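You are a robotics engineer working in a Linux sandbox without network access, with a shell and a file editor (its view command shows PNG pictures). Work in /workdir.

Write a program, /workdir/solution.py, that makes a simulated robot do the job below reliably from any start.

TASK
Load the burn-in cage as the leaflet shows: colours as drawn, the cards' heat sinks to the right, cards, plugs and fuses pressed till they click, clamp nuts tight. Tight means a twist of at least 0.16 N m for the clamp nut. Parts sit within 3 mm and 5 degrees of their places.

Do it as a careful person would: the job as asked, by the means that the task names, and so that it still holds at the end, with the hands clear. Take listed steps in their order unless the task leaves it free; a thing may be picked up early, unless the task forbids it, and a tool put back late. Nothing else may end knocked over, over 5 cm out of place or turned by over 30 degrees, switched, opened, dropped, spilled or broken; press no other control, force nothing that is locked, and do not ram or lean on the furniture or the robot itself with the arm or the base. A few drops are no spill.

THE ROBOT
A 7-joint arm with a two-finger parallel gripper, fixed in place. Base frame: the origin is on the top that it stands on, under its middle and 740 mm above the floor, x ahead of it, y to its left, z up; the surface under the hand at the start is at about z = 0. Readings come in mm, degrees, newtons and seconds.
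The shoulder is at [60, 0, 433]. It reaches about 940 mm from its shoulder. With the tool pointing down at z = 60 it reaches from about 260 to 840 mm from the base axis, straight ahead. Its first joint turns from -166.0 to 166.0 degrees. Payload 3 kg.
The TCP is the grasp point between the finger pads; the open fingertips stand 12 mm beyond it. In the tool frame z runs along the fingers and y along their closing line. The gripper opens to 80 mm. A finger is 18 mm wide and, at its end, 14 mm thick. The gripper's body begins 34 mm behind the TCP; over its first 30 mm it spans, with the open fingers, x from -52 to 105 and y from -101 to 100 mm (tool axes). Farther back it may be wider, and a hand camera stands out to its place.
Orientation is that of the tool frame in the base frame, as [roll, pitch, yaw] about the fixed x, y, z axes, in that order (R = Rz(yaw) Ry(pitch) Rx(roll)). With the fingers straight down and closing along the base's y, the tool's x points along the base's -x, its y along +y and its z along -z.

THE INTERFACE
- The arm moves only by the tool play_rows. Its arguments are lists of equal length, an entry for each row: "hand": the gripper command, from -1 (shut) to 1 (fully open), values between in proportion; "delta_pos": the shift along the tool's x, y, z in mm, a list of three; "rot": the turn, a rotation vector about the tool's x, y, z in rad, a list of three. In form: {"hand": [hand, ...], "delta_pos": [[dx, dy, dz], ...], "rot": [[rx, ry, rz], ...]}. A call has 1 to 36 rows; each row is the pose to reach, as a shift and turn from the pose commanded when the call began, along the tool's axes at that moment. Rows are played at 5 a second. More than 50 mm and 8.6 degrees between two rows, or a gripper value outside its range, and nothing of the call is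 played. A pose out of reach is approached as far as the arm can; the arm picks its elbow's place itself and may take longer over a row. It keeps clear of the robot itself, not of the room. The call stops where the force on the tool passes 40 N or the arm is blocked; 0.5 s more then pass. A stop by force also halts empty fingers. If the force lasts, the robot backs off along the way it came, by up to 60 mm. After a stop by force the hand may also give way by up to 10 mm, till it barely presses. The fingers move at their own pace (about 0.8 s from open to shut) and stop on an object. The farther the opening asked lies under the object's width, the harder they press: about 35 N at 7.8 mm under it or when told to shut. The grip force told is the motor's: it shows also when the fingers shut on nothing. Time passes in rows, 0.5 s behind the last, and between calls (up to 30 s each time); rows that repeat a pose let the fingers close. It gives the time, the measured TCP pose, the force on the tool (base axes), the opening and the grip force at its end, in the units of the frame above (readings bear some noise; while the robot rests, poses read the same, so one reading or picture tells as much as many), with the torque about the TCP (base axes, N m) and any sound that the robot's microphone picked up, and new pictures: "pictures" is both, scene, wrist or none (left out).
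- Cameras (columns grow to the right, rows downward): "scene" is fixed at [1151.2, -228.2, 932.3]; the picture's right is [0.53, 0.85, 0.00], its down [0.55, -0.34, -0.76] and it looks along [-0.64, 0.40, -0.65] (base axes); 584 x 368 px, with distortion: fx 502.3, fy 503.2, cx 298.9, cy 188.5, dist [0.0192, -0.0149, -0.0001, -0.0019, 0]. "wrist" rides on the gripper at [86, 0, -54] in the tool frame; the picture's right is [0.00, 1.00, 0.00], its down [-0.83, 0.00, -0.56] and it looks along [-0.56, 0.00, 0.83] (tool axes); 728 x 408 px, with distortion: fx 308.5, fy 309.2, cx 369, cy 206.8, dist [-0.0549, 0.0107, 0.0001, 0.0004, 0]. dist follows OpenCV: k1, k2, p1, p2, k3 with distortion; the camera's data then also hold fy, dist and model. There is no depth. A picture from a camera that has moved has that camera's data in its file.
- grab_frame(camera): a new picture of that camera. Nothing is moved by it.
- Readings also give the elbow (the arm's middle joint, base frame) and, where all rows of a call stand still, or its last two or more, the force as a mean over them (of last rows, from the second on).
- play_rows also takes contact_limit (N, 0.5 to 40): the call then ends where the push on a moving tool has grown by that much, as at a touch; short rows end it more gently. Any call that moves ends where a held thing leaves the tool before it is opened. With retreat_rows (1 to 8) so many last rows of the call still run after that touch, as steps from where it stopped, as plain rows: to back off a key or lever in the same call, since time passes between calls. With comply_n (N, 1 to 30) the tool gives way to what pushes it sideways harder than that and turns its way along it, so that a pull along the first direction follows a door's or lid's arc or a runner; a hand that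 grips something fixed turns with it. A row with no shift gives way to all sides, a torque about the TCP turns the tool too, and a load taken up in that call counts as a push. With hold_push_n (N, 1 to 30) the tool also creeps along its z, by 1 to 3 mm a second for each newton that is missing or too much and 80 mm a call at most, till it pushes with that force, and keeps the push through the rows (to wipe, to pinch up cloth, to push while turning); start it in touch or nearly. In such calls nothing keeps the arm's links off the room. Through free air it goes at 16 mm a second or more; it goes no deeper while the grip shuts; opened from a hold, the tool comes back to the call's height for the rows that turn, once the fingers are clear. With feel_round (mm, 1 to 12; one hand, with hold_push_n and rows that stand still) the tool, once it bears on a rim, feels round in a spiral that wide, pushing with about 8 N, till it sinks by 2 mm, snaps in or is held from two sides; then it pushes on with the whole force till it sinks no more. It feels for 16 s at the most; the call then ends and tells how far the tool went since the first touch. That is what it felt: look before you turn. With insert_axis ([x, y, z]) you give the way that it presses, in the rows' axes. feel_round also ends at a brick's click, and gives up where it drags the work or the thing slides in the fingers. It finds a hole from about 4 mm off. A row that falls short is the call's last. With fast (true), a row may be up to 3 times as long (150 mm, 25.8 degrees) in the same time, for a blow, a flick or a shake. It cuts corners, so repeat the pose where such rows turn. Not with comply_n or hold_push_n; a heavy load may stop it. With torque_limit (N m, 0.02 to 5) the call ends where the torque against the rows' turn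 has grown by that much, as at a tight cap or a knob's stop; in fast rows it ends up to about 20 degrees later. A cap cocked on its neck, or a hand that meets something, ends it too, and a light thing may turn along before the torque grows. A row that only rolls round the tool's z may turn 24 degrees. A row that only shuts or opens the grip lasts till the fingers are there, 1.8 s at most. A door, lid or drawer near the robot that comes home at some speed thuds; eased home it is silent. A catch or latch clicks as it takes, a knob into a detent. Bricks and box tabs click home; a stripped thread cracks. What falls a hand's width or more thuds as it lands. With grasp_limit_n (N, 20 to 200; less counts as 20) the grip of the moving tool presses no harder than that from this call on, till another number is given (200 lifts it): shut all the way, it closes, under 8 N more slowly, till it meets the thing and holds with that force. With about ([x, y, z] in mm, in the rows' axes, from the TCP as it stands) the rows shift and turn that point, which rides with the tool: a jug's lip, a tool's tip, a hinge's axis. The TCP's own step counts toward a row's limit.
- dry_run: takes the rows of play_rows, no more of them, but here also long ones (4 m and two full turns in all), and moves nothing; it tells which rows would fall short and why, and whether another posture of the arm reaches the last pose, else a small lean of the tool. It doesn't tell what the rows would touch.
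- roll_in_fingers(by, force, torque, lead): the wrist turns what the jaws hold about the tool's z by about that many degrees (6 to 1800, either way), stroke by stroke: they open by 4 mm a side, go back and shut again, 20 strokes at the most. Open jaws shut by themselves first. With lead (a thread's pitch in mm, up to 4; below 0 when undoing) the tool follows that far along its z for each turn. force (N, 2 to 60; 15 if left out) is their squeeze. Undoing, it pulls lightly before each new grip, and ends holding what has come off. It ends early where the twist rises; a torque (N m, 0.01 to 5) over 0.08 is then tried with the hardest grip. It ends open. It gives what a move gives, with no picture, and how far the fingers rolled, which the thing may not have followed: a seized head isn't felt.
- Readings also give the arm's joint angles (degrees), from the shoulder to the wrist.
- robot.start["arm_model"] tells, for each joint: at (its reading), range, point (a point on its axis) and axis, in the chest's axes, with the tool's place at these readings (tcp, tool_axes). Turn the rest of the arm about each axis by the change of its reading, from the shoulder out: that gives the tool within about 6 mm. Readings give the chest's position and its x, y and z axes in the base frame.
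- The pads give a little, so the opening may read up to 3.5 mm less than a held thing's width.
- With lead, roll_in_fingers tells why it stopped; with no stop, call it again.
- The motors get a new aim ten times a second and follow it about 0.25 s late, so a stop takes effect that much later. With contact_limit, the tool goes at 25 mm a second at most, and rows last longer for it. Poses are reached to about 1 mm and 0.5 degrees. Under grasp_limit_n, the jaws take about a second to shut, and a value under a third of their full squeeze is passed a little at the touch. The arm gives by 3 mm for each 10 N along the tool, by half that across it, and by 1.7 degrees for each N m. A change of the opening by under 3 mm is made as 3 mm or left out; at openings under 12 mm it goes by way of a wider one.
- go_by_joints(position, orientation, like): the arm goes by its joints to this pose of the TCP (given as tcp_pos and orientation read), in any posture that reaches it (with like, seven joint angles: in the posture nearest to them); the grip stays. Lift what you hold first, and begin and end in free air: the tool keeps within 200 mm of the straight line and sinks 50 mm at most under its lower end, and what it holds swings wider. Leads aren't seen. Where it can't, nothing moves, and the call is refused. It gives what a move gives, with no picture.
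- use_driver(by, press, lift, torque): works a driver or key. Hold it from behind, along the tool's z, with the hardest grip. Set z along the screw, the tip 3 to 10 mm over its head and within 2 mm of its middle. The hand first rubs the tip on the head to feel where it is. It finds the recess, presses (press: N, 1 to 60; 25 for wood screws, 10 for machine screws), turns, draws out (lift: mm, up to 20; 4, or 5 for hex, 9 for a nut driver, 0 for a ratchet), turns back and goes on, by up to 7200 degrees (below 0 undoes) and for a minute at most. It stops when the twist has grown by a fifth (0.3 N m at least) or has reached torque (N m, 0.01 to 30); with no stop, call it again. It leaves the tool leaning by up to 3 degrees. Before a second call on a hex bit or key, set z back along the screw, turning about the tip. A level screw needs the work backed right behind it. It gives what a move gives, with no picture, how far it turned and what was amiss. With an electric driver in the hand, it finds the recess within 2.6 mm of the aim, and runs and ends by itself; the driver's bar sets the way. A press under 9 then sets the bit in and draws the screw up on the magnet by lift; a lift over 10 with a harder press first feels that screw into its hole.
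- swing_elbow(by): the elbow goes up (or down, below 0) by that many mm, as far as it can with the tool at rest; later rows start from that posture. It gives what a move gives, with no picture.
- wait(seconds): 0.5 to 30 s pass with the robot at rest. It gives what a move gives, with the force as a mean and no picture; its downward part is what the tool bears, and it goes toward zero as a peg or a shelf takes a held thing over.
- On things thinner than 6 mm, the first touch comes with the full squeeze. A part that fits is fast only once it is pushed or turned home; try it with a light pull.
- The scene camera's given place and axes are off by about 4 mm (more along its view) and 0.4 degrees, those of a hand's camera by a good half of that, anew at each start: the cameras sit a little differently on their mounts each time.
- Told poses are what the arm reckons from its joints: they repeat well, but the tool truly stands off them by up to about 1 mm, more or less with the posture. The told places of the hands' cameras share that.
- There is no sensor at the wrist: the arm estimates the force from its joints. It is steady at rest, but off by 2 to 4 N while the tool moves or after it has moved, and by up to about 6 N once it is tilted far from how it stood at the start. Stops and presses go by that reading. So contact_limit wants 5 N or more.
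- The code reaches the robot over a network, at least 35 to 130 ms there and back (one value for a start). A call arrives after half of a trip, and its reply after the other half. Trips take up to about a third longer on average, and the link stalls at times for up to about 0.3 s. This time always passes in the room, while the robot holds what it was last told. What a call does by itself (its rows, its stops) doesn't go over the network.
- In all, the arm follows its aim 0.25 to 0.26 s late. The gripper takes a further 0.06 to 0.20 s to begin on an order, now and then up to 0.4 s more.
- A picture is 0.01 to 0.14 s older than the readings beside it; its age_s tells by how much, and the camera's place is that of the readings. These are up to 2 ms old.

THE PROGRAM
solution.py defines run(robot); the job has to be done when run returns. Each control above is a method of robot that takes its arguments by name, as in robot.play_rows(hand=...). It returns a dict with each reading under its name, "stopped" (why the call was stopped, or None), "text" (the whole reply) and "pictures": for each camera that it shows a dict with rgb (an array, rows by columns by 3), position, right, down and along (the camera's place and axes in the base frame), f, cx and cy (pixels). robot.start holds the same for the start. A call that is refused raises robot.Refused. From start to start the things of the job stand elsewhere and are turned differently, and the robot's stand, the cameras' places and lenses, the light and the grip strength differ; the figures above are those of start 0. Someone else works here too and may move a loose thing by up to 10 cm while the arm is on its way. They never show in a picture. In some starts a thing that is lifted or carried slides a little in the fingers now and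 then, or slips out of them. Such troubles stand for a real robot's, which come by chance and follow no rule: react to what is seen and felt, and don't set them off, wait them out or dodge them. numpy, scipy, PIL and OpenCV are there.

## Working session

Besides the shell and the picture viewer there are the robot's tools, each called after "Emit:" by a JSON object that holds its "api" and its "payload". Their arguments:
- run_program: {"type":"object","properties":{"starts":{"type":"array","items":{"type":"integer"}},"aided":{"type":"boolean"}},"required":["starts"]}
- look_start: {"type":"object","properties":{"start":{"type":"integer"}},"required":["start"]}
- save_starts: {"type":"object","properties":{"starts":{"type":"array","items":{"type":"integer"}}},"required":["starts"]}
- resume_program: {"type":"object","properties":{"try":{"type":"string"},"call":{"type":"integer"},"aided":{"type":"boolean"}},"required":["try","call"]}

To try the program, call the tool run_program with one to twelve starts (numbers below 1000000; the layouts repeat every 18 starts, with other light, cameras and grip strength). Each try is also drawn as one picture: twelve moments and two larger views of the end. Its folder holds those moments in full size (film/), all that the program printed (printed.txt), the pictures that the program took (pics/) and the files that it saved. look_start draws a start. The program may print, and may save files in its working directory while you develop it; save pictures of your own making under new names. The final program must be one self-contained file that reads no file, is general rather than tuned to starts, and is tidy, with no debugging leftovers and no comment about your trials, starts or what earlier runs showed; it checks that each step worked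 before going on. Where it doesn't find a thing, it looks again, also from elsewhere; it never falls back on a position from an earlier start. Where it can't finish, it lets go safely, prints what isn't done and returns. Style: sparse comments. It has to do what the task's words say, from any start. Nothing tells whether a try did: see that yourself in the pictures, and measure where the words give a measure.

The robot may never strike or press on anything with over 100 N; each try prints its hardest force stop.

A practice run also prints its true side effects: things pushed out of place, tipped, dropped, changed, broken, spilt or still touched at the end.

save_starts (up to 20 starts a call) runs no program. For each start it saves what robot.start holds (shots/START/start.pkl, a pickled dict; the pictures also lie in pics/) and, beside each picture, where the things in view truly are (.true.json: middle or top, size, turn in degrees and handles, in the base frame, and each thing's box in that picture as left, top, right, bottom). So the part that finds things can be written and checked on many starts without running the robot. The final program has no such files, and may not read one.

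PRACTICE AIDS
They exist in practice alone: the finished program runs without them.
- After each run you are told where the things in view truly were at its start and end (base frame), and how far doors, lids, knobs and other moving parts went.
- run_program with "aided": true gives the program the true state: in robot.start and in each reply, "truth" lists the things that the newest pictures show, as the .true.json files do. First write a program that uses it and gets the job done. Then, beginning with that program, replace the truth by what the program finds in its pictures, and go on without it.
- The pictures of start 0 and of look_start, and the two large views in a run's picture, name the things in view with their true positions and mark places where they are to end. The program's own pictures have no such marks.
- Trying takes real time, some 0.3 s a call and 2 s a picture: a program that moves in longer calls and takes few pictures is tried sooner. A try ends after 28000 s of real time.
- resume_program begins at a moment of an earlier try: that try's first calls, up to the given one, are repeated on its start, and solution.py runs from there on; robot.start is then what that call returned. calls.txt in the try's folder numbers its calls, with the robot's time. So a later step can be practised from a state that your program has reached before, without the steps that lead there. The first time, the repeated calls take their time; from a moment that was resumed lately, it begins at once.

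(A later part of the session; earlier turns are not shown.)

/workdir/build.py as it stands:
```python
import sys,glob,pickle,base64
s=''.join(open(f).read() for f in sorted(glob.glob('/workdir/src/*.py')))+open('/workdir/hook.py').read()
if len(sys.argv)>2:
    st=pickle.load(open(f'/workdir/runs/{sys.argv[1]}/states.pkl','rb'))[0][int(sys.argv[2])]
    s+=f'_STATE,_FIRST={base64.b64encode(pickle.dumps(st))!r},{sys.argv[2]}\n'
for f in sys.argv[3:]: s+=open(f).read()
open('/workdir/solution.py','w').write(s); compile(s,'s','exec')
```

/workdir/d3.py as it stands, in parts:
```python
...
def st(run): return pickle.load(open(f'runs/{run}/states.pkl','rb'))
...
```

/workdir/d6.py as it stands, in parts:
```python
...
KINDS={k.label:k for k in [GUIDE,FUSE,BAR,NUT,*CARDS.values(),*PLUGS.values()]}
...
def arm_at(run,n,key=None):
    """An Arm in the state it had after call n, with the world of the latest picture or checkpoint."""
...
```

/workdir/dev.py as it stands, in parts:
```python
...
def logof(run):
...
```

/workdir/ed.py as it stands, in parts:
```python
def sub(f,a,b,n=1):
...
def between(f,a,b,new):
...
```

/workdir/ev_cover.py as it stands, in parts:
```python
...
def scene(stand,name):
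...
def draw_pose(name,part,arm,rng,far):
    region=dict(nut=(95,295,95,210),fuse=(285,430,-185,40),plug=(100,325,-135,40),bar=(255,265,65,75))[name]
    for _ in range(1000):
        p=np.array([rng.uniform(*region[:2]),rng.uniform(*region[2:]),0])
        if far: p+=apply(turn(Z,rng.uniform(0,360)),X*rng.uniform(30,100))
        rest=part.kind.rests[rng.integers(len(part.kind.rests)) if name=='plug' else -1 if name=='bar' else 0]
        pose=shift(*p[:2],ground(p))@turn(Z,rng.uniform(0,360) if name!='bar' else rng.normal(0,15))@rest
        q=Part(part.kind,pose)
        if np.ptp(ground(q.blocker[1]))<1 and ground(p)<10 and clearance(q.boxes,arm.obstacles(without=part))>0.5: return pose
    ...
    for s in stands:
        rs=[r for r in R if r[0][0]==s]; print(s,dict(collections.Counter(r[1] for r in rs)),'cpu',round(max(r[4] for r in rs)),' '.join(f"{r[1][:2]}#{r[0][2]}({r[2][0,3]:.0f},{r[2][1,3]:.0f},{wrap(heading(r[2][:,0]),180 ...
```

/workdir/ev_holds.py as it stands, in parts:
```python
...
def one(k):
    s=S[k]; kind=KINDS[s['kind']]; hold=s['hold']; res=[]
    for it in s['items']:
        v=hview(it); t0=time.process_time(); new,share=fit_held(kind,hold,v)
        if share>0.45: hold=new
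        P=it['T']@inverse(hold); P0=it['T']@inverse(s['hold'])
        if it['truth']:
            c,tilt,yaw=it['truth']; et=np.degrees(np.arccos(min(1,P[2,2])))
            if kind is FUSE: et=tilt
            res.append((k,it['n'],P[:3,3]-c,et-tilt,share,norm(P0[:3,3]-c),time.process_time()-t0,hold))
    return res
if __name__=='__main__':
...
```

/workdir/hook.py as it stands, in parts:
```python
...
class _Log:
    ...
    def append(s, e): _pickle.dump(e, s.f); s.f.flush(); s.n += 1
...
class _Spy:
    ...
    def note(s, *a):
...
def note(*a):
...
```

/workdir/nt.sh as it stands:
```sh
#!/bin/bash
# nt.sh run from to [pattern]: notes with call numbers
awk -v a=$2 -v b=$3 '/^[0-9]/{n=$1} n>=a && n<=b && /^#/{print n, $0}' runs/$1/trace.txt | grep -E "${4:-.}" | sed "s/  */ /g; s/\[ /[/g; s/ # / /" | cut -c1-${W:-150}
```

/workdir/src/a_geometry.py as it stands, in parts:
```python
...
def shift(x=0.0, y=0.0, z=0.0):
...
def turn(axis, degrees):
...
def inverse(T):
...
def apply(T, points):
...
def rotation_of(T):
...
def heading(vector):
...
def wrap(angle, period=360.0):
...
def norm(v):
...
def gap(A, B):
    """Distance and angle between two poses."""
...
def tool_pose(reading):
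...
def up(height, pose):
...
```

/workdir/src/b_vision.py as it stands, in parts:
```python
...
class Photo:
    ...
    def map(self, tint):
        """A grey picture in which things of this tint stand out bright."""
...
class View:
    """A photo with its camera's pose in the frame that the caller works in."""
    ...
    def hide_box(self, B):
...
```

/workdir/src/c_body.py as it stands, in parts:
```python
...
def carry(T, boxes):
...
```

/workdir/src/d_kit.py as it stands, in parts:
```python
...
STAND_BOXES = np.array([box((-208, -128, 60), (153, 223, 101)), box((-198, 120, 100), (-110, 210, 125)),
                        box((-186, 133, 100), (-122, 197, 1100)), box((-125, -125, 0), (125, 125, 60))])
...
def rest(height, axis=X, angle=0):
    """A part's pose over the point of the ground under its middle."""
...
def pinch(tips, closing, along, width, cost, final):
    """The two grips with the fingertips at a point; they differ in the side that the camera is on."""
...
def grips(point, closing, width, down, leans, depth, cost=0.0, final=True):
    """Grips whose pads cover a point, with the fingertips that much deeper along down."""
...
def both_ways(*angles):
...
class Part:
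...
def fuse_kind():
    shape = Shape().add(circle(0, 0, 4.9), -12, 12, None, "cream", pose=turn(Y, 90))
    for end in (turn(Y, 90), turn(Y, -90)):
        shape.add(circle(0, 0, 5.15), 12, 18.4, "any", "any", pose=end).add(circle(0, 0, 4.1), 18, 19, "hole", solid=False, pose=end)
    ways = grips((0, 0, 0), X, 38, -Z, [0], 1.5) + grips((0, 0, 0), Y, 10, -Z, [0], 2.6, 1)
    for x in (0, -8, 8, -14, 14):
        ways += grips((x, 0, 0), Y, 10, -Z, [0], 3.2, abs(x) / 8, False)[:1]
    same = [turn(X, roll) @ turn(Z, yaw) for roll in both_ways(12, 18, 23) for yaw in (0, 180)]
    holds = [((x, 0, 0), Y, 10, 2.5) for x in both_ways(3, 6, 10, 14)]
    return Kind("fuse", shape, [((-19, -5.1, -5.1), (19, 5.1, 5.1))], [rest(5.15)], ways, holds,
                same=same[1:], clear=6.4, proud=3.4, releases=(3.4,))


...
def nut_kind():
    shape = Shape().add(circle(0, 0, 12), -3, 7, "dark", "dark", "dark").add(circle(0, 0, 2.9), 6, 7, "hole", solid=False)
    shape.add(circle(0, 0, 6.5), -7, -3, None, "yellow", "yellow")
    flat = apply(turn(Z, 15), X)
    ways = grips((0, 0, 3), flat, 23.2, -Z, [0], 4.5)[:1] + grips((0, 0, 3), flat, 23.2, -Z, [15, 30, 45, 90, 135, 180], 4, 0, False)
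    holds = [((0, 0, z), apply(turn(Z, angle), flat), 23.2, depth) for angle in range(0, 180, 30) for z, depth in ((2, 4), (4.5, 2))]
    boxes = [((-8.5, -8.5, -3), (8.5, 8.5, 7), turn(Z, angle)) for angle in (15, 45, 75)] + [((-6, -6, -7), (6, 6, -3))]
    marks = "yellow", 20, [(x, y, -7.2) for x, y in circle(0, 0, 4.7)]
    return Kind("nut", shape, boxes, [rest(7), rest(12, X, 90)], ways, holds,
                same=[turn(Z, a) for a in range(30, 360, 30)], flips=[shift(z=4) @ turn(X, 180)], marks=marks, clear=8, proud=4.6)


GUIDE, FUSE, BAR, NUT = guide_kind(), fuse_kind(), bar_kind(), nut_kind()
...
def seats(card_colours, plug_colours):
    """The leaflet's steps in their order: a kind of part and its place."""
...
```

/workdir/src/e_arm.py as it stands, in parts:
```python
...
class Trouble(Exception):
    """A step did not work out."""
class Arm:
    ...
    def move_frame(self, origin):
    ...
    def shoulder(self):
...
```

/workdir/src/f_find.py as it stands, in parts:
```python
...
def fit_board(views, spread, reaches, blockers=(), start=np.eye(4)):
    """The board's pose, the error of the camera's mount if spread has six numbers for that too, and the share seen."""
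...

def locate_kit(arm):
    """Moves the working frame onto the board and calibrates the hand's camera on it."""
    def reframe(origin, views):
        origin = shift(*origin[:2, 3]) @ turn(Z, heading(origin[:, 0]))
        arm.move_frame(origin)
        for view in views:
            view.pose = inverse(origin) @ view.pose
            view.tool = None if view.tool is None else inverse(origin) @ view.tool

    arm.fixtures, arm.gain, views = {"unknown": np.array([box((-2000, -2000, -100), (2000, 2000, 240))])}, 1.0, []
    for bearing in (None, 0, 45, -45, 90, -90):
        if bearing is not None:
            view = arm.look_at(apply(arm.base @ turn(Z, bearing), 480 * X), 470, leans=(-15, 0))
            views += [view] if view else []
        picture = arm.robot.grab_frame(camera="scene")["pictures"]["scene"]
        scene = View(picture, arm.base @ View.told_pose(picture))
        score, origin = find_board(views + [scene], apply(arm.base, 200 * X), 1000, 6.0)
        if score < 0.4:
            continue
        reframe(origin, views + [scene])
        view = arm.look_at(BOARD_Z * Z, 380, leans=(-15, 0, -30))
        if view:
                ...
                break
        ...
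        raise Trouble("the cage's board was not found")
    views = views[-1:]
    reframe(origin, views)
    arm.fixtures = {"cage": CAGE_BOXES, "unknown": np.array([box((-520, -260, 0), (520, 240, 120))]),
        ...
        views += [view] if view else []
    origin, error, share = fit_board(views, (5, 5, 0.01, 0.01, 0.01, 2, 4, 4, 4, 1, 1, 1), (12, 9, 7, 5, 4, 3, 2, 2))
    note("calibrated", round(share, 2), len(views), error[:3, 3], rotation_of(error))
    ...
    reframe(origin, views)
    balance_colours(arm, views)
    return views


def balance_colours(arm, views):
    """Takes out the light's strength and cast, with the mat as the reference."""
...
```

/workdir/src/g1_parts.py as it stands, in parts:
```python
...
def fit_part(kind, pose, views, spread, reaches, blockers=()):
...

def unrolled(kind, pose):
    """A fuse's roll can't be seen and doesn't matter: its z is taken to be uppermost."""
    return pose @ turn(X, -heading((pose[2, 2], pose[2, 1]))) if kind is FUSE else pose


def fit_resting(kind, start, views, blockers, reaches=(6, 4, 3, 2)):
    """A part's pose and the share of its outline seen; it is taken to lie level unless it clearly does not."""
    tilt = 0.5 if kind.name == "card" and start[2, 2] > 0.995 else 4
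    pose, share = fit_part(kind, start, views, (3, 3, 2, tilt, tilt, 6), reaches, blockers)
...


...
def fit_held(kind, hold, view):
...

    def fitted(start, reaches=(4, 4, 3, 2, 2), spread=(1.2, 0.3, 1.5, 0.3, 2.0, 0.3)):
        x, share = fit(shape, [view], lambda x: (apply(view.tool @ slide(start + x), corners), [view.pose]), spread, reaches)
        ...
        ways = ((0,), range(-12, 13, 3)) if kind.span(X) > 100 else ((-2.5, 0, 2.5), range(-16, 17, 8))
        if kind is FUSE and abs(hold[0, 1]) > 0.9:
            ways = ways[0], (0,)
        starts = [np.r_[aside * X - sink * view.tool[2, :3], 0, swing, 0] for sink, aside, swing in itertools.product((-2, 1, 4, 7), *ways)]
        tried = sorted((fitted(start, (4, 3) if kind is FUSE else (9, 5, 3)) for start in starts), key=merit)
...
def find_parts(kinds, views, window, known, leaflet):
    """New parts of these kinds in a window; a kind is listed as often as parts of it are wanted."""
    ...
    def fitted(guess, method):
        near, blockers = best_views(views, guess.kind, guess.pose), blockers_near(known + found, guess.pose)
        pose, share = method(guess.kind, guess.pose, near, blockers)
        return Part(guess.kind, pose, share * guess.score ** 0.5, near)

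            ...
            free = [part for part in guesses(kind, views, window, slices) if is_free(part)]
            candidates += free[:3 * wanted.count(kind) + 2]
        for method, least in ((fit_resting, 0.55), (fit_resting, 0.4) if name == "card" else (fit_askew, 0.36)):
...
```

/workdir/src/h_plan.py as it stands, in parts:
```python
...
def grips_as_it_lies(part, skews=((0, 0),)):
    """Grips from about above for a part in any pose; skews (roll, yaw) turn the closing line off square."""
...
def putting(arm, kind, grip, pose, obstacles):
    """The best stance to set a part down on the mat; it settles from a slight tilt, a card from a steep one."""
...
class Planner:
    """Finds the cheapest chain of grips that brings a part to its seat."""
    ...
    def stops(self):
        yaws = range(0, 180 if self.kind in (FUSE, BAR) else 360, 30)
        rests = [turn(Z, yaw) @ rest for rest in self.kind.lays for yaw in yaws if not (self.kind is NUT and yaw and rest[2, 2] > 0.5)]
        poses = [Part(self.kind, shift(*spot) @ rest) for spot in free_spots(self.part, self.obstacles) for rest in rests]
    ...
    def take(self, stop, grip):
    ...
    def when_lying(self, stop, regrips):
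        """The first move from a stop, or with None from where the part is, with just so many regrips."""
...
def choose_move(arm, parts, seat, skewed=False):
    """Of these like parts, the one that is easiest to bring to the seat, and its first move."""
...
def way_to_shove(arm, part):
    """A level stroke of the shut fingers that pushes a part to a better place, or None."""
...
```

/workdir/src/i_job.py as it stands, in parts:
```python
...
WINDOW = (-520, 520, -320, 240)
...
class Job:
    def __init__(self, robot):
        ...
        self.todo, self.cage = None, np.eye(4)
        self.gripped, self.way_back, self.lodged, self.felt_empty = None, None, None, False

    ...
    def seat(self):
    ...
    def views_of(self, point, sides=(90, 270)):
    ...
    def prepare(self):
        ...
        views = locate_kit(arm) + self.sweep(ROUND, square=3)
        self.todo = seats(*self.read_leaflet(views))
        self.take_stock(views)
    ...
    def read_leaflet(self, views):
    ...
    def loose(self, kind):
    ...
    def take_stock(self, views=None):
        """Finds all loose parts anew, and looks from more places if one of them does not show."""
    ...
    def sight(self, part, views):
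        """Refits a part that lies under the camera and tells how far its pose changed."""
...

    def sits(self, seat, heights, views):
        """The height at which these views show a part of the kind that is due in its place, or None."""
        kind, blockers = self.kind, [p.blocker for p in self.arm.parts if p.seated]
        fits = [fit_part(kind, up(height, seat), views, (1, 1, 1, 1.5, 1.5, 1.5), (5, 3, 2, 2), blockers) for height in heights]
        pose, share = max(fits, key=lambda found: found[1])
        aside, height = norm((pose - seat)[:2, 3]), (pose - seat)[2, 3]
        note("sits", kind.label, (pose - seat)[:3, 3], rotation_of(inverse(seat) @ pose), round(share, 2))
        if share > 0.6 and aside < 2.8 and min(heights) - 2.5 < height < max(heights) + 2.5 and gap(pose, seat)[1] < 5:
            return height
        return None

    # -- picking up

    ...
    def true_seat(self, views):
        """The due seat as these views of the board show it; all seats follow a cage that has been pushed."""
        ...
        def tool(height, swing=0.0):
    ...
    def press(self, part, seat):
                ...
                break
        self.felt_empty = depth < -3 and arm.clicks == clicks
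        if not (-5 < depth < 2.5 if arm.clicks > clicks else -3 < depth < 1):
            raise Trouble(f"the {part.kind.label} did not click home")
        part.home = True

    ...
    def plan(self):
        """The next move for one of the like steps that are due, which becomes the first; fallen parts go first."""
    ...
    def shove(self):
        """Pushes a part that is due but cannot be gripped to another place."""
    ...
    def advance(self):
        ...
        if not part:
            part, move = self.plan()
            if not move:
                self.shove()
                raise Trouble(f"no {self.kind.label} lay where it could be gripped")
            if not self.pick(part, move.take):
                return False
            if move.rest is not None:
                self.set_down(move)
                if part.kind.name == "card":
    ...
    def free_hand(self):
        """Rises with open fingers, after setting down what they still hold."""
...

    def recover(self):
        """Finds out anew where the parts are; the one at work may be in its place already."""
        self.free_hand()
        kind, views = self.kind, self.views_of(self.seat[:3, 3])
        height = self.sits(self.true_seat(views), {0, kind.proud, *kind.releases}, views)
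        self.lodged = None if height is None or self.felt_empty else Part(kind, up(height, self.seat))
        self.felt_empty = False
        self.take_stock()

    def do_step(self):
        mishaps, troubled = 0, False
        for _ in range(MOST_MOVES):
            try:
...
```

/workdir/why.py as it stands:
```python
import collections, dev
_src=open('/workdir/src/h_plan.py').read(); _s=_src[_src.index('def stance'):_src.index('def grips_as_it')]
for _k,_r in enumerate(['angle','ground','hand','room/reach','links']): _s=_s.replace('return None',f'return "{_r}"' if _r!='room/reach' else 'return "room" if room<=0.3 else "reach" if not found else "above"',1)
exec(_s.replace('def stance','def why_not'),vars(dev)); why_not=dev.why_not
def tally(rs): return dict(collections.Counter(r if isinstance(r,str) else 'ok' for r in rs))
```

```bash
cd /workdir && cat d3.py | head -30; time python3 mk_fuses.py && cat > ev_fuse2.py <<'E'
from ev_fuse import *
if __name__=='__main__':
    with mp.Pool(2) as p: R=p.map(one,range(len(S)),4)
    q=0
    for k,(s,rs) in enumerate(zip(S,R)):
        out=[];flag=False
        for it,r in zip(s['items'],rs):
            t=it['truth']; tr=None if not t else apply(inverse(it['T']),t[0])-inverse(s['hold'])[:3,3]
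            if np.hypot(*r[:2])>1.2 or abs(r[2])>2 or tr is not None and np.hypot(tr[0],tr[2])>2: flag=True
            out.append(f'{r[0]:.1f} {r[1]:.1f} {r[2]:.0f} {r[3]:.2f}'+('' if tr is None else f' T {tr[0]:.1f} {tr[2]:.1f}'))
        if flag: print(k,s['run'],s['items'][0]['n'],f"o{s['items'][0]['opening']:.0f}",' | '.join(out))
        else: q+=1
    print('quiet',q)
E
time python3 ev_fuse2.py
```

```text
from dev import *
def st(run): return pickle.load(open(f'runs/{run}/states.pkl','rb'))
def views(run):
    log=logof(run); b=st(run)[1]; out={}
    last=b[max(b)][1]
    for n,(i,a) in b.items():
        r=fat(log[i][2])
        if 'wrist' not in r['pictures']: continue
        T=last['base']@tool_pose(r); out[n]=View(r['pictures']['wrist'],T@last['mount'],T,r['opening'],last['gain'])
    return out,last
if __name__=='__main__':
  ims=[]
  for s in (18,19,29,32):
    V,a=views(f'009_start{s}'); ks=sorted(V)
    sheet=find_leaflet([V[k] for k in ks[:15]]); print(s,apply(sheet,(102,48.5,0)),heading(sheet[:,0]))
    for k in ks[-2:]:
        v=V[k]; im=bgr(v); c=np.round(v.project(apply(sheet,(102,48.5,0)))).astype(int)
        x0,y0=max(c[0]-90,0),max(c[1]-70,0); im=cv2.resize(im[y0:y0+140,x0:x0+180],None,fx=3,fy=3,interpolation=cv2.INTER_CUBIC)
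        for heights in ((56.5, 67), (31, 36)):
            spots = np.array([[(102 + x * 11.8 / 32 + dx, y + dy, 0) for y in heights for dx in (-0.8, 0.8) for dy in (-0.8, 0.8)] for x in SLOTS])
            uv = v.project(apply(sheet, spots))
            for p in uv.reshape(-1,2): cv2.circle(im,tuple(np.round((p-(x0,y0)+.5)*3).astype(int)),1,(255,0,255),-1)
            print(np.median(sample(v.rgb, uv), 1).round().astype(int).tolist(), v.shows(uv).all())
        ims.append(im)
  tile(ims,2)
64 143
12 016_start112 446 o9 -0.1 -0.1 0 0.89 T 0.5 0.1 | 2.1 -1.9 0 0.97 T 0.6 -0.5
20 020_start180 434 o9 0.3 0.3 -1 0.93 | 0.2 0.3 -1 0.97 | -2.1 2.0 -1 0.87
22 020_start180 556 o9 0.1 0.1 -0 0.79 | 1.0 -0.7 -1 0.95 | 1.0 -0.7 -0 0.95
23 020_start180 616 o9 1.9 -0.0 0 0.85 | 1.9 -0.1 0 0.85 | 1.9 -0.0 0 0.82 | 1.9 -0.0 0 0.78
25 020_start180 737 o9 2.1 -0.2 -0 0.88 | 2.1 -0.2 -0 0.82 | 1.3 0.5 0 0.85
33 020_start187 574 o9 0.7 -3.1 13 0.75 | 0.6 -3.2 13 0.86 | 0.7 -3.2 13 0.57 | 2.9 -4.9 13 0.70
45 021_start198 434 o9 2.2 -1.7 -0 0.90 | 2.1 -1.7 -0 0.86 | 2.1 -1.6 -0 0.86
48 021_start199 478 o9 0.8 -0.9 1 0.79 | 0.9 -0.9 1 0.78
51 021_start204 486 o9 2.2 -1.7 1 1.00 T -0.4 0.1
53 021_start205 532 o9 -2.0 0.7 -3 0.86 T 0.2 -0.6 | -1.9 0.7 -3 0.84 T 0.5 -0.5
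58 021_start213 381 o37 1.3 -1.8 0 0.84 | 1.3 -1.7 0 0.80
61 021_start214 352 o37 -1.1 0.6 0 0.64 T 0.1 0.3 | -0.9 0.8 0 0.68 T 0.1 0.7
quiet 52
real	0m19.527s
user	0m7.695s
sys	0m3.617s

real	0m32.215s
user	0m52.261s
sys	0m0.333s
```

```bash
cd /workdir && rm -rf src_bak4 && cp -r src src_bak4 && cat ed.py && cat > /tmp/e.py <<'E'
import sys; sys.path.insert(0,'/workdir'); from ed import *
# calibration with the sweep
between('f','def locate_kit(arm):','    arm.fixtures, arm.gain, views =','''def reframe(arm, origin, views):
    origin = shift(*origin[:2, 3]) @ turn(Z, heading(origin[:, 0]))
    arm.move_frame(origin)
    for view in views:
        view.pose = inverse(origin) @ view.pose
        view.tool = None if view.tool is None else inverse(origin) @ view.tool


def calibrate(arm, views):
    """Fits the mount of the hand's camera, and the working frame, to these views of the board."""
    origin, error, share = fit_board(views, (5, 5, 0.01, 0.01, 0.01, 2, 4, 4, 4, 1, 1, 1), (12, 9, 7, 5, 4, 3, 2, 2))
    note("calibrated", round(share, 2), len(views), error[:3, 3], rotation_of(error))
    if share < 0.6 or len(views) < 3:
        raise Trouble("the hand's camera could not be calibrated")
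    arm.mount = arm.mount @ error
    for view in views:
        view.pose = view.pose @ error
    reframe(arm, origin, views)


def locate_kit(arm):
    """Moves the working frame onto the board and gives views of it from all sides."""
''')
sub('f','        reframe(origin, views + [scene])','        reframe(arm, origin, views + [scene])')
sub('f','''    views = views[-1:]
    reframe(origin, views)''','''    views = views[-1:]
    reframe(arm, origin, views)''')
s=open('/workdir/src/f_find.py').read()
a=s.rindex('    origin, error, share = fit_board(views, (5, 5'); b=s.index('    balance_colours(arm, views)\n')
open('/workdir/src/f_find.py','w').write(s[:a]+'    calibrate(arm, views)\n'+s[b:])
sub('i','''        self.todo = seats(*self.read_leaflet(views))''','''        calibrate(arm, views)
        self.todo = seats(*self.read_leaflet(views))''')
# fuse
sub('d','''    holds = [((x, 0, 0), Y, 10, 2.5) for x in both_ways(3, 6, 10, 14)]
''','''    holds = [((x, 0, 0), Y, 10, 2.5) for x in both_ways(3, 6, 10, 14)] + [((0, y, 0), X, 38, 1.5) for y in both_ways(3, 6)]
''')
sub('g1','''    def fitted(start, reaches=(4, 4, 3, 2, 2), spread=(1.2, 0.3, 1.5, 0.3, 2.0, 0.3)):''','''    def fitted(start, reaches=(4, 4, 3, 2, 2), spread=(0.1 if kind is FUSE else 1.2, 0.3, 1.5, 0.3, 2.0, 0.3)):''')
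sub('g1','''        if kind is FUSE and abs(hold[0, 1]) > 0.9:
            ways = ways[0], (0,)
''','''        if kind is FUSE:
            ways = (0,), (0,) if abs(hold[0, 1]) > 0.9 else ways[1]
''')
# nut
sub('d','''    ways = grips((0, 0, 3), flat, 23.2, -Z, [0], 4.5)[:1] + grips((0, 0, 3), flat, 23.2, -Z, [15, 30, 45, 90, 135, 180], 4, 0, False)
''','''    ways = grips((0, 0, 3), flat, 23.2, -Z, [0], 4.5)[:1] + grips((0, 0, 3), flat, 23.2, -Z, [15, 30], 4, 0, False)
    for lean, depth in ((45, 2), (90, 4), (135, 1), (180, 3)):
        along = apply(turn(flat, lean), -Z)
        ways += pinch(2 * Z + depth * along, flat, along, 23.2, 0, False)
    rests = [rest(7), rest(11.6, X, 90) @ turn(Z, -15)]
''')
sub('d','''[rest(7), rest(12, X, 90)], ways, holds,
''','''rests, ways, holds, rests + [rest(7, X, 180)],
''')
sub('h','yaw and rest[2, 2] > 0.5)','yaw and abs(rest[2, 2]) > 0.5)')
between('g1','def unrolled(kind, pose):','def fit_resting','''def unrolled(kind, pose):
    """Sets the roll that can't be seen: a fuse has its z uppermost, and a tipped nut a level line from flat to flat."""
    if kind is NUT and abs(pose[2, 2]) < 0.98:
        return pose @ turn(Z, wrap(heading(pose[2]) - 15, 30))
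    return pose @ turn(X, -heading((pose[2, 2], pose[2, 1]))) if kind is FUSE else pose


''')
sub('g1','''        pose, share = method(guess.kind, guess.pose, near, blockers)
''','''        flips = NUT.flips if guess.kind is NUT else [np.eye(4)]
        pose, share = max((method(guess.kind, guess.pose @ flip, near, blockers) for flip in flips), key=lambda found: found[1])
''')
sub('g1','free[:3 * wanted.count(kind) + 2]','free[:3 * wanted.count(kind) + (6 if kind in (NUT, FUSE) else 2)]')
# a part that will not click is taken out again
between('i','    def sits(self, seat, heights, views):','    # -- picking up','''    def sits(self, seat, heights, views):
        """The pose in which these views show a part of the kind that is due at one of these heights in its place, or None."""
        kind, blockers = self.kind, [p.blocker for p in self.arm.parts if p.seated]
        fits = [fit_part(kind, up(height, seat), views, (1, 1, 1, 1.5, 1.5, 1.5), (5, 3, 2, 2), blockers) for height in heights]
        pose, share = max(fits, key=lambda found: found[1])
        aside, height = norm((pose - seat)[:2, 3]), (pose - seat)[2, 3]
        note("sits", kind.label, (pose - seat)[:3, 3], rotation_of(inverse(seat) @ pose), round(share, 2))
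        if share > 0.6 and aside < 2.8 and min(heights) - 2.5 < height < max(heights) + 2.5 and gap(pose, seat)[1] < 5:
            return pose
        return None

''')
between('i','    def recover(self):','    def do_step','''    def recover(self):
        """Finds out anew where the parts are; the one at work may be in its place already, or jammed there."""
        self.free_hand()
        kind, views = self.kind, self.views_of(self.seat[:3, 3])
        pose = self.sits(self.true_seat(views), {0, kind.proud, *kind.releases}, views)
        depth, self.failed_depth = self.failed_depth, 0.0
        self.lodged = None if pose is None or depth < -3 else Part(kind, pose, views=views)
        self.take_stock()
        if 1 < depth < np.inf:
            self.lodged = None

''')
sub('i','''        self.felt_empty = depth < -3 and arm.clicks == clicks
        if not (-5 < depth < 2.5 if arm.clicks > clicks else -3 < depth < 1):
''','''        if not (-5 < depth < 2.5 if arm.clicks > clicks else -3 < depth < 1):
            self.failed_depth = 0.0 if arm.clicks > clicks else depth
''')
sub('i','self.lodged, self.felt_empty = None, None, None, False','self.lodged, self.failed_depth = None, None, None, 0.0')
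E
python3 /tmp/e.py && python3 build.py && python3 lint.py | grep -v "^unused [a-z0-9_]* in"; grep -n "def wrap" -A3 src/a_geometry.py; grep -n "def heading" -A3 src/a_geometry.py; python3 ev_fuse2.py
```

```text
def sub(f,a,b,n=1):
    f=f if '/' in f or f.endswith('hook.py') else __import__('glob').glob(f'/workdir/src/{f}*.py')[0]
    s=open(f).read(); assert s.count(a)>=1,(f,a); open(f,'w').write(s.replace(a,b,n))
def between(f,a,b,new):
    f=__import__('glob').glob(f'/workdir/src/{f}*.py')[0]
    s=open(f).read(); i=s.index(a); j=len(s) if b is None else s.index(b,i+1); open(f,'w').write(s[:i]+new+s[j:])
undefined self in top
unused globals ['PIN_Z', 'card_kind', 'plug_kind']
unused attrs []
62:def wrap(angle, period=360.0):
63-    return (angle + period / 2) % period - period / 2
64-
65-
58:def heading(vector):
59-    return float(np.degrees(np.arctan2(vector[1], vector[0])))
60-
61-
23 020_start180 616 o9 -0.0 1.3 -1 0.80 | -0.0 1.3 -1 0.85 | -0.0 1.3 -1 0.90 | -0.0 1.3 -1 0.75
25 020_start180 737 o9 -0.0 1.2 -1 0.85 | -0.0 1.2 -1 0.78 | -0.0 1.4 -1 0.82
33 020_start187 574 o9 0.3 -2.8 13 0.62 | 0.2 -2.9 13 0.76 | 0.3 -2.9 13 0.48 | 0.3 -3.0 12 0.55
58 021_start213 381 o37 0.7 -1.3 1 0.88 | 0.7 -1.3 1 0.85
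quiet 60
```

```bash
cd /workdir && cat > /tmp/e.py <<'E'
import sys; sys.path.insert(0,'/workdir'); from ed import *
sub('i','''        self.lodged = None if pose is None or depth < -3 else Part(kind, pose, views=views)
        self.take_stock()
        if 1 < depth < np.inf:
            self.lodged = None
''','''        self.lodged = None if pose is None or depth < -3 else Part(kind, up((pose - self.seat)[2, 3], self.seat), views=views)
        self.take_stock()
        if self.lodged and 1 < depth < np.inf:
            self.lodged.pose, self.lodged = pose, None
''')
sub('/workdir/ev_cover.py',"part.kind.rests[rng.integers(len(part.kind.rests)) if name=='plug' else -1 if name=='bar' else 0]","part.kind.lays[rng.integers(len(part.kind.lays)) if name in ('plug','nut') else 0]")
sub('/workdir/ev_cover.py',"{wrap(heading(r[2][:,0]),180):.0f})","{wrap(heading(r[2][:,0]),180):.0f},{r[2][2,2]:.0f})")
E
python3 /tmp/e.py && python3 build.py && python3 s2.py >/dev/null; cat > s3.py <<'E'
from d6 import *
from why import *
run='021_start204'
arm=arm_at(run,581)
part=[p for p in arm.parts if not p.seated][0]
part.pose=unrolled(NUT,part.pose); print(part.pose,part.askew)
seat=shift(108,37,130)
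p,m=choose_move(arm,[part],seat); print(m and (m.cost,m.take.tool,m.rest))
pl=Planner(arm,part,seat)
for i,s in enumerate(pl.stops[:15]):
    takes=[(k,pl.take(i,g)) for k,g in enumerate(NUT.grips)]
    ok=[k for k,t in takes if t]
    puts=[k for k,g in enumerate(NUT.grips) if putting(arm,NUT,g,s,pl.obstacles)]
    print(i,s[:3,3].round(),s[:3,2].round(1),'take',ok,'put',puts,[m and round(m.cost) for m in (pl.when_lying(i,r) for r in range(3))])
E
python3 s3.py; time python3 ev_cover.py nut 24 0
```

```text
[[  0.92  -0.25  -0.29 119.34]
 [  0.28  -0.07   0.96 205.97]
 [ -0.26  -0.97   0.01  10.89]
 [  0.     0.     0.     1.  ]] False
(np.float64(39.1496788085228), array([[  0.29,  -0.96,  -0.  , 118.78],
       [ -0.96,  -0.29,   0.  , 207.84],
       [ -0.01,  -0.  ,  -1.  ,  18.9 ],
       [  0.  ,   0.  ,   0.  ,   1.  ]]), array([[  0.48,   0.13,   0.87, 195.  ],
       [  0.84,   0.22,  -0.5 , 160.  ],
       [ -0.26,   0.97,   0.  ,  19.6 ],
       [  0.  ,   0.  ,   0.  ,   1.  ]]))
0 [120. 160.  15.] [0. 0. 1.] take [0, 1, 2, 3, 4] put [0, 1, 2, 3, 4, 5] [0, 15, 29]
1 [120. 160.  20.] [ 0. -1.  0.] take [8] put [8] [None, None, 41]
2 [120. 160.  20.] [ 0.5 -0.9  0. ] take [] put [] [None, None, None]
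3 [120. 160.  20.] [ 0.9 -0.5  0. ] take [] put [] [None, None, None]
4 [120. 160.  20.] [ 1. -0.  0.] take [6] put [4, 6] [None, 26, 46]
5 [120. 160.  20.] [0.9 0.5 0. ] take [7, 8] put [7, 8] [None, None, 39]
6 [120. 160.  20.] [0.5 0.9 0. ] take [7] put [7] [None, None, 39]
7 [120. 160.  20.] [0. 1. 0.] take [7] put [7] [None, None, 41]
8 [120. 160.  20.] [-0.5  0.9  0. ] take [7, 8] put [7, 8] [None, None, 42]
9 [120. 160.  20.] [-0.9  0.5  0. ] take [] put [] [None, None, None]
10 [120. 160.  20.] [-1.  0.  0.] take [9] put [9] [None, None, 51]
11 [120. 160.  20.] [-0.9 -0.5  0. ] take [7, 8] put [7, 8, 9, 10] [None, None, 39]
12 [120. 160.  20.] [-0.5 -0.9  0. ] take [8] put [8] [None, None, 39]
13 [120. 160.  15.] [ 0. -0. -1.] take [11, 12] put [11, 12] [None, None, None]
14 [195. 160.  15.] [0. 0. 1.] take [0, 1, 2, 3, 4, 5] put [0, 1, 2, 3, 4, 5] [0, 15, 29]
A {'ok': 15, 'skew': 1, 'shove': 8} cpu 17 sk#2(147,129,33,0) sh#4(284,154,29,-1) sh#6(203,134,-45,-1) sh#10(286,119,54,-1) sh#13(258,104,-22,-1) sh#16(208,145,-55,-1) sh#18(175,178,30,-1) sh#20(151,148,8,-1) sh#22(168,118,55,-1)
B {'ok': 15, 'skew': 1, 'shove': 8} cpu 20 sk#2(147,129,33,0) sh#4(284,154,29,-1) sh#6(203,134,-45,-1) sh#10(286,119,54,-1) sh#13(110,204,41,-1) sh#16(208,145,-55,-1) sh#18(175,178,30,-1) sh#20(151,148,8,-1) sh#22(168,118,55,-1)
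C {'ok': 15, 'skew': 1, 'shove': 8} cpu 23 sk#2(147,129,33,0) sh#4(284,154,29,-1) sh#6(203,134,-45,-1) sh#10(286,119,54,-1) sh#13(110,204,41,-1) sh#16(208,145,-55,-1) sh#18(175,178,30,-1) sh#20(151,148,8,-1) sh#22(168,118,55,-1)
D {'ok': 12, 'skew': 3, 'shove': 8, 'NONE': 1} cpu 27 sk#1(197,204,-18,1) sk#2(147,129,33,0) sh#4(284,154,29,-1) sh#6(203,134,-45,-1) NO#10(286,119,54,-1) sk#12(145,204,65,1) sh#13(258,104,-22,-1) sh#16(208,145,-55,-1) sh#18(175,178,30,-1) sh#20(151,148,8,-1) sh#21(251,165,32,0) sh#22(168,118,55,-1)
E {'ok': 14, 'skew': 2, 'shove': 8} cpu 21 sk#1(197,204,-18,1) sk#2(147,129,33,0) sh#4(284,154,29,-1) sh#6(203,134,-45,-1) sh#10(286,119,54,-1) sh#13(258,104,-22,-1) sh#16(208,145,-55,-1) sh#18(175,178,30,-1) sh#20(151,148,8,-1) sh#22(168,118,55,-1)
F {'ok': 15, 'skew': 1, 'shove': 8} cpu 14 sk#2(147,129,33,0) sh#4(284,154,29,-1) sh#6(203,134,-45,-1) sh#10(286,119,54,-1) sh#13(110,204,41,-1) sh#16(208,145,-55,-1) sh#18(175,178,30,-1) sh#20(151,148,8,-1) sh#22(168,118,55,-1)
real	8m38.494s
user	15m17.595s
sys	0m1.019s
```

```bash
cd /workdir && cat > /tmp/e.py <<'E'
import sys; sys.path.insert(0,'/workdir'); from ed import *
sub('d','''    for lean, depth in ((45, 2), (90, 4), (135, 1), (180, 3)):
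''','''    for lean, depth in ((45, 2), (90, 4), (143, -1), (180, 3)):
''')
E
python3 /tmp/e.py && python3 build.py && python3 s3.py | tail -16 | head -15; cat > s4.py <<'E'
from ev_cover import *
def one(c):
    stand,pose=c; arm,part,seat=scene(stand,'nut'); part.pose=pose; t=time.process_time()
    p,m=choose_move(arm,[part],seat); return stand,pose[:3,3].round().tolist(),round(pose[2,2],1),m and round(m.cost),round(time.process_time()-t)
C=[(s,shift(203,134,8)@r) for s in 'ABCDEF' for r in (rest(7,X,180),turn(Z,-20)@NUT.rests[1])]
C+=[(s,shift(207,191,12)@unrolled(NUT,turn(X,-28))) for s in 'ABCDEF']
with mp.Pool(2) as p:
    for r in p.map(one,C,1): print(r)
E
time python3 s4.py
```

```text
       [  0.  ,   0.  ,   0.  ,   1.  ]]))
0 [120. 160.  15.] [0. 0. 1.] take [0, 1, 2, 3, 4] put [0, 1, 2, 3, 4, 5] [0, 15, 29]
1 [120. 160.  20.] [ 0. -1.  0.] take [8] put [8] [None, None, 41]
2 [120. 160.  20.] [ 0.5 -0.9  0. ] take [] put [] [None, None, None]
3 [120. 160.  20.] [ 0.9 -0.5  0. ] take [] put [] [None, None, None]
4 [120. 160.  20.] [ 1. -0.  0.] take [6] put [4, 6] [None, 26, 46]
5 [120. 160.  20.] [0.9 0.5 0. ] take [7, 8] put [7, 8] [None, None, 39]
6 [120. 160.  20.] [0.5 0.9 0. ] take [7] put [7] [None, None, 39]
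7 [120. 160.  20.] [0. 1. 0.] take [7] put [7] [None, None, 41]
8 [120. 160.  20.] [-0.5  0.9  0. ] take [7, 8] put [7, 8] [None, None, 42]
9 [120. 160.  20.] [-0.9  0.5  0. ] take [] put [] [None, None, None]
10 [120. 160.  20.] [-1.  0.  0.] take [9] put [9] [None, None, None]
11 [120. 160.  20.] [-0.9 -0.5  0. ] take [7, 8] put [7, 8] [None, None, 39]
12 [120. 160.  20.] [-0.5 -0.9  0. ] take [8] put [8] [None, None, 39]
13 [120. 160.  15.] [ 0. -0. -1.] take [11, 12] put [9, 10, 11, 12] [None, None, None]
('A', [203.0, 134.0, 15.0], np.float64(-1.0), None, 6)
('A', [203.0, 134.0, 20.0], np.float64(0.0), 38, 1)
('B', [203.0, 134.0, 15.0], np.float64(-1.0), None, 5)
('B', [203.0, 134.0, 20.0], np.float64(0.0), 38, 1)
('C', [203.0, 134.0, 15.0], np.float64(-1.0), None, 4)
('C', [203.0, 134.0, 20.0], np.float64(0.0), 40, 1)
('D', [203.0, 134.0, 15.0], np.float64(-1.0), None, 4)
('D', [203.0, 134.0, 20.0], np.float64(0.0), None, 0)
('E', [203.0, 134.0, 15.0], np.float64(-1.0), None, 6)
('E', [203.0, 134.0, 20.0], np.float64(0.0), 39, 1)
('F', [203.0, 134.0, 15.0], np.float64(-1.0), None, 5)
('F', [203.0, 134.0, 20.0], np.float64(0.0), 37, 1)
('A', [207.0, 191.0, 12.0], np.float64(0.9), 20, 3)
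('B', [207.0, 191.0, 12.0], np.float64(0.9), 16, 2)
('C', [207.0, 191.0, 12.0], np.float64(0.9), 3, 0)
('D', [207.0, 191.0, 12.0], np.float64(0.9), None, 0)
('E', [207.0, 191.0, 12.0], np.float64(0.9), 17, 3)
('F', [207.0, 191.0, 12.0], np.float64(0.9), 15, 2)
real	0m28.084s
user	0m46.856s
sys	0m0.523s
```

```bash
cd /workdir && sed -i 's/(143, -1)/(147, -0.5)/' src/d_kit.py && python3 build.py && sed -i "s/^C+=.*//; s/turn(Z,-20)@NUT.rests\[1\])/)/" s4.py && python3 s4.py; cat > s5.py <<'E'
from ev_cover import *
from why import *
arm,part,seat=scene('D','nut'); print(arm.shoulder[:3,3], carry(arm.base,STAND_BOXES)[0])
for pose in (shift(203,134,8)@turn(Z,-20)@NUT.rests[1], shift(207,191,12)@unrolled(NUT,turn(X,-28))):
    part.pose=pose; pl=Planner(arm,part,seat)
    print(tally([why_not(arm,g,pose@s,pl.obstacles) for g in NUT.grips for s in NUT.same]), tally([why_not(arm,g,pose,pl.obstacles) for g in grips_as_it_lies(part)]), sorted({tuple(s[:2,3]) for s in pl.stops}))
    p,m=choose_move(arm,[part],seat,True); print(m and m.cost); m=way_to_shove(arm,part); print(m and (m.take.tool[:3,3],m.put.tool[:3,3]))
E
python3 s5.py
```

```text
('A', [203.0, 134.0, 15.0], np.float64(-1.0), 60, 7)
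('B', [203.0, 134.0, 15.0], np.float64(-1.0), None, 5)
('C', [203.0, 134.0, 15.0], np.float64(-1.0), 50, 4)
('D', [203.0, 134.0, 15.0], np.float64(-1.0), 67, 4)
('E', [203.0, 134.0, 15.0], np.float64(-1.0), 63, 6)
('F', [203.0, 134.0, 15.0], np.float64(-1.0), 58, 5)
[388.57 309.47 433.  ] [[ -1.    -0.01   0.   475.7 ]
 [  0.01  -1.     0.   261.02]
 [  0.     0.     1.    80.5 ]
 [180.5  175.5   20.5    1.  ]]
{'angle': 136, 'ground': 16, 'hand': 4} {'hand': 24, 'ground': 60} [(np.float64(90.0), np.float64(145.0)), (np.float64(150.0), np.float64(145.0)), (np.float64(210.0), np.float64(-35.0)), (np.float64(210.0), np.float64(160.0)), (np.float64(255.0), np.float64(-80.0)), (np.float64(255.0), np.float64(10.0))]
58.308831852254386
(array([235.31, 116.3 ,  26.48]), array([201.48, 128.61,  26.48]))
{'hand': 17, 'ground': 63, 'angle': 76} {'hand': 60, 'ground': 107, 'links': 1} [(np.float64(90.0), np.float64(145.0)), (np.float64(150.0), np.float64(145.0)), (np.float64(210.0), np.float64(-35.0)), (np.float64(210.0), np.float64(160.0)), (np.float64(255.0), np.float64(-80.0)), (np.float64(255.0), np.float64(25.0))]
35.76392006549262
None
```

```bash
cd /workdir && W=170 ./nt.sh 021_start199 0 175 "stock|TROUBLE|move|shove|set down|sits" | head -24; echo; W=170 ./nt.sh 021_start204 0 110 "move|shove|set down|sits"|head -5;  grep -h "move guide" runs/02[01]*/trace.txt | cut -c1-120 | sort -k4 -n | tail -12
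```

```text
36 stock 19 gg[-256,153,42]0.61 gg[-257,97,33]0.51 rc[-246,19,50]0.56 rc[-174,19,50]0.52 yc[-318,19,51]0.52 bc[-354,19,51]0.51 yc[-210,19,50]0.50 bc[-282,19,50]0.49 bp[27
36 move guide 7 [-257, 97, 61] yaw180 lean-0/-0 w12+5 c5.7 [0, -5, 85] yaw-180 lean-0/0 w12+10 c1.0
54 sits guide [-0.57 -0.19 0.21] [0.09 0.05 -0.01] 0.9
54 shove [-308, 123, 50] yaw75 lean0/0 w0+0 c0.0 [-277, 141, 50] yaw75 lean0/0 w0+0 c0.0
60 TROUBLE no guide lay where it could be gripped
68 sits guide [-0.15 1.39 -0.26] [-0.76 -0.27 -0.97] 0.05
89 stock 19 gg[-257,164,31]0.61 rc[-246,19,50]0.61 yc[-210,19,50]0.57 rc[-174,20,50]0.56 bc[-354,19,50]0.55 bc[-282,19,50]0.58 yc[-318,19,50]0.50 bp[275,-73,23]0.76 yp[18
89 shove [-272, 138, 39] yaw105 lean0/0 w0+0 c0.0 [-254, 169, 39] yaw105 lean0/0 w0+0 c0.1
96 TROUBLE no guide lay where it could be gripped
104 sits guide [-0.2 0.77 -0.23] [0.75 -0.36 -0.85] 0.05
125 stock 19 gg[-257,158,34]0.54 bc[-354,19,50]0.65 bc[-282,19,50]0.59 rc[-246,19,50]0.59 yc[-318,19,51]0.57 yc[-210,19,50]0.56 rc[-174,19,50]0.57 bp[275,-73,23]0.84 yp[1
125 move guide 4 [-261, 163, 55] yaw0 lean-19/14 w12+10 c1.5 [-4, 79, 80] yaw-0 lean-20/0 w12+10 c2.1
143 sits guide [0.56 0.11 -0.09] [0.01 -0.19 -0.1 ] 0.9
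143 move red card 6 [-174, 19, 93] yaw-0 lean0/-0 w40+10 c3.0 [-80, 37, 118] yaw-0 lean-0/0 w40+10 c3.0
162 sits red card [1.47 1.21 -0.58] [-0.5 -0.96 0.16] 0.9
162 move blue card 1 [-354, 19, 89] yaw-90 lean-0/0 w12+10 c0.3 [-48, 37, 113] yaw-90 lean-0/0 w12+7 c1.1

67 move guide 1 [-258, 152, 56] yaw0 lean0/-0 w12+10 c0.6 [0, -5, 80] yaw-180 lean-0/0 w12+10 c0.0
88 sits guide [-0.1 -0.14 0.23] [0. 0.21 -0.01] 0.88
88 move guide 7 [-258, 96, 61] yaw-180 lean-0/0 w12+5 c5.8 [0, 79, 85] yaw-0 lean-0/0 w12+10 c1.0
108 sits guide [0.25 -0.24 0.17] [-0.26 0.25 -0.02] 0.9
108 move red card 6 [-174, 18, 93] yaw0 lean0/-0 w40+10 c3.0 [-80, 37, 118] yaw-0 lean-0/0 w40+10 c3.0
# move guide 7 [-258, 96, 61] yaw180 lean-0/-0 w12+5 c6.2 [0, 79, 85] yaw-0 lean-0/0 w12+10 c1.0
# move guide 7 [-258, 96, 61] yaw180 lean0/0 w12+5 c5.9 [0, 79, 85] yaw-0 lean-0/0 w12+10 c1.0
# move guide 7 [-258, 97, 61] yaw180 lean-0/-0 w12+5 c5.6 [0, 79, 85] yaw-0 lean-0/0 w12+10 c1.0
# move guide 7 [-258, 97, 61] yaw180 lean-0/-0 w12+5 c5.8 [0, 79, 85] yaw-0 lean-0/0 w12+10 c1.0
# move guide 7 [-259, 95, 61] yaw-180 lean0/0 w12+5 c5.9 [0, 79, 85] yaw-0 lean-0/0 w12+10 c1.0
# move guide 7 [-260, 94, 61] yaw-180 lean0/0 w12+5 c5.8 [0, 79, 85] yaw-0 lean-0/0 w12+10 c1.0
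# move guide 8 [-258, 95, 61] yaw180 lean0/0 w12+5 c7.4 [0, 79, 85] yaw-0 lean-0/0 w12+10 c1.0
# move guide 8 [-259, 95, 61] yaw-180 lean0/0 w12+5 c6.6 [0, -5, 85] yaw-180 lean-0/0 w12+10 c1.0
# move guide 15 [-237, 149, 126] yaw120 lean60/0 w12+10 c8.2 [-6, 79, 80] yaw-0 lean-30/0 w12+10 c6.4
# move guide 36 [-209, 95, 58] yaw-179 lean0/-12 w15+10 c8.9 [20, -170, 50] yaw-180 lean-0/-0 w12+10 c8.2
# move guide 47 [-216, 170, 29] yaw-24 lean-41/9 w50+10 c9.4 [-217, 135, 127] yaw30 lean54/-0 w50+10 c7.4
# move guide 53 [-247, 184, 27] yaw-24 lean-44/9 w50+10 c11.9 [-215, 136, 167] yaw30 lean50/-0 w50+10 c11.9
```

```bash
cd /workdir && cat > /tmp/e.py <<'E'
import sys; sys.path.insert(0,'/workdir'); from ed import *
sub('i','''            part, move = self.plan()
            if not move:
                self.shove()
''','''            part, move = self.plan()
            if not move:
                for part in self.loose(self.kind):
                    self.sight(part, self.views_of(part.pose[:3, 3], (90, 210, 330)))
                part, move = self.plan()
            if not move:
                self.shove()
''')
E
python3 /tmp/e.py && python3 build.py && cat > s6.py <<'E'
from d6 import *
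import multiprocessing as mp, os
cv2.setNumThreads(1)
def one(run):
    cps,b=st(run); n0=min(cps); arm=arm_at(run,n0); log=logof(run); views=[]
    for n in sorted(b):
        r=fat(log[b[n][0]][2])
        if n>n0 or 'wrist' not in r['pictures']: continue
        T=arm.base@tool_pose(r); views.append(View(r['pictures']['wrist'],T@arm.mount,T,r['opening'],arm.gain))
    views=views[:15]
    for v in views:
        for B in carry(arm.base,STAND_BOXES): v.hide_box(B)
    kinds=[KINDS[k] for k,_ in cps[n0]['todo']]; old=np.mean([p.score for p in arm.parts]); m0=arm.mount; b0=arm.base
    calibrate(arm,views); t=time.process_time()
    ps=find_parts(kinds,views,WINDOW,[],arm.fixtures['leaflet'])
    e=inverse(m0)@arm.mount
    return f"{run} {e[:3,3].round(1)} {rotation_of(e).round(2)} n {len(ps)} score {old:.2f} -> {np.mean([p.score for p in ps]):.2f} min {min(p.score for p in ps):.2f} cpu {time.process_time()-t:.0f} "+' '.join(f"{p.kind.name[0]}{p.pose[:3,3].round().astype(int).tolist()}{p.score:.2f}".replace(' ','') for p in ps if p.kind in (GUIDE,NUT))
with mp.Pool(2) as p:
    for r in p.map(one,[r for r in sorted(os.listdir('runs')) if r[:3]=='021'],1): print(r)
E
time python3 s6.py
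```

```text
multiprocessing.pool.RemoteTraceback: 
"""
Traceback (most recent call last):
  File "/workdir/s6.py", line 14, in one
    calibrate(arm,views); t=time.process_time()
    ~~~~~~~~~^^^^^^^^^^^
  File "/workdir/src/f_find.py", line 69, in calibrate
    note("calibrated", round(share, 2), len(views), error[:3, 3], rotation_of(error))
    ^^^^
NameError: name 'note' is not defined. Did you mean: 'vote'?
"""

The above exception was the direct cause of the following exception:

Traceback (most recent call last):
  File "/workdir/s6.py", line 19, in <module>
    for r in p.map(one,[r for r in sorted(os.listdir('runs')) if r[:3]=='021'],1): print(r)
             ~~~~~^^^^^^^^^^^^^^^^^^^^^^^^^^^^^^^^^^^^^^^^^^^^^^^^^^^^^^^^^^^^^^^
NameError: name 'note' is not defined

real	0m17.070s
user	0m28.258s
sys	0m1.220s
```

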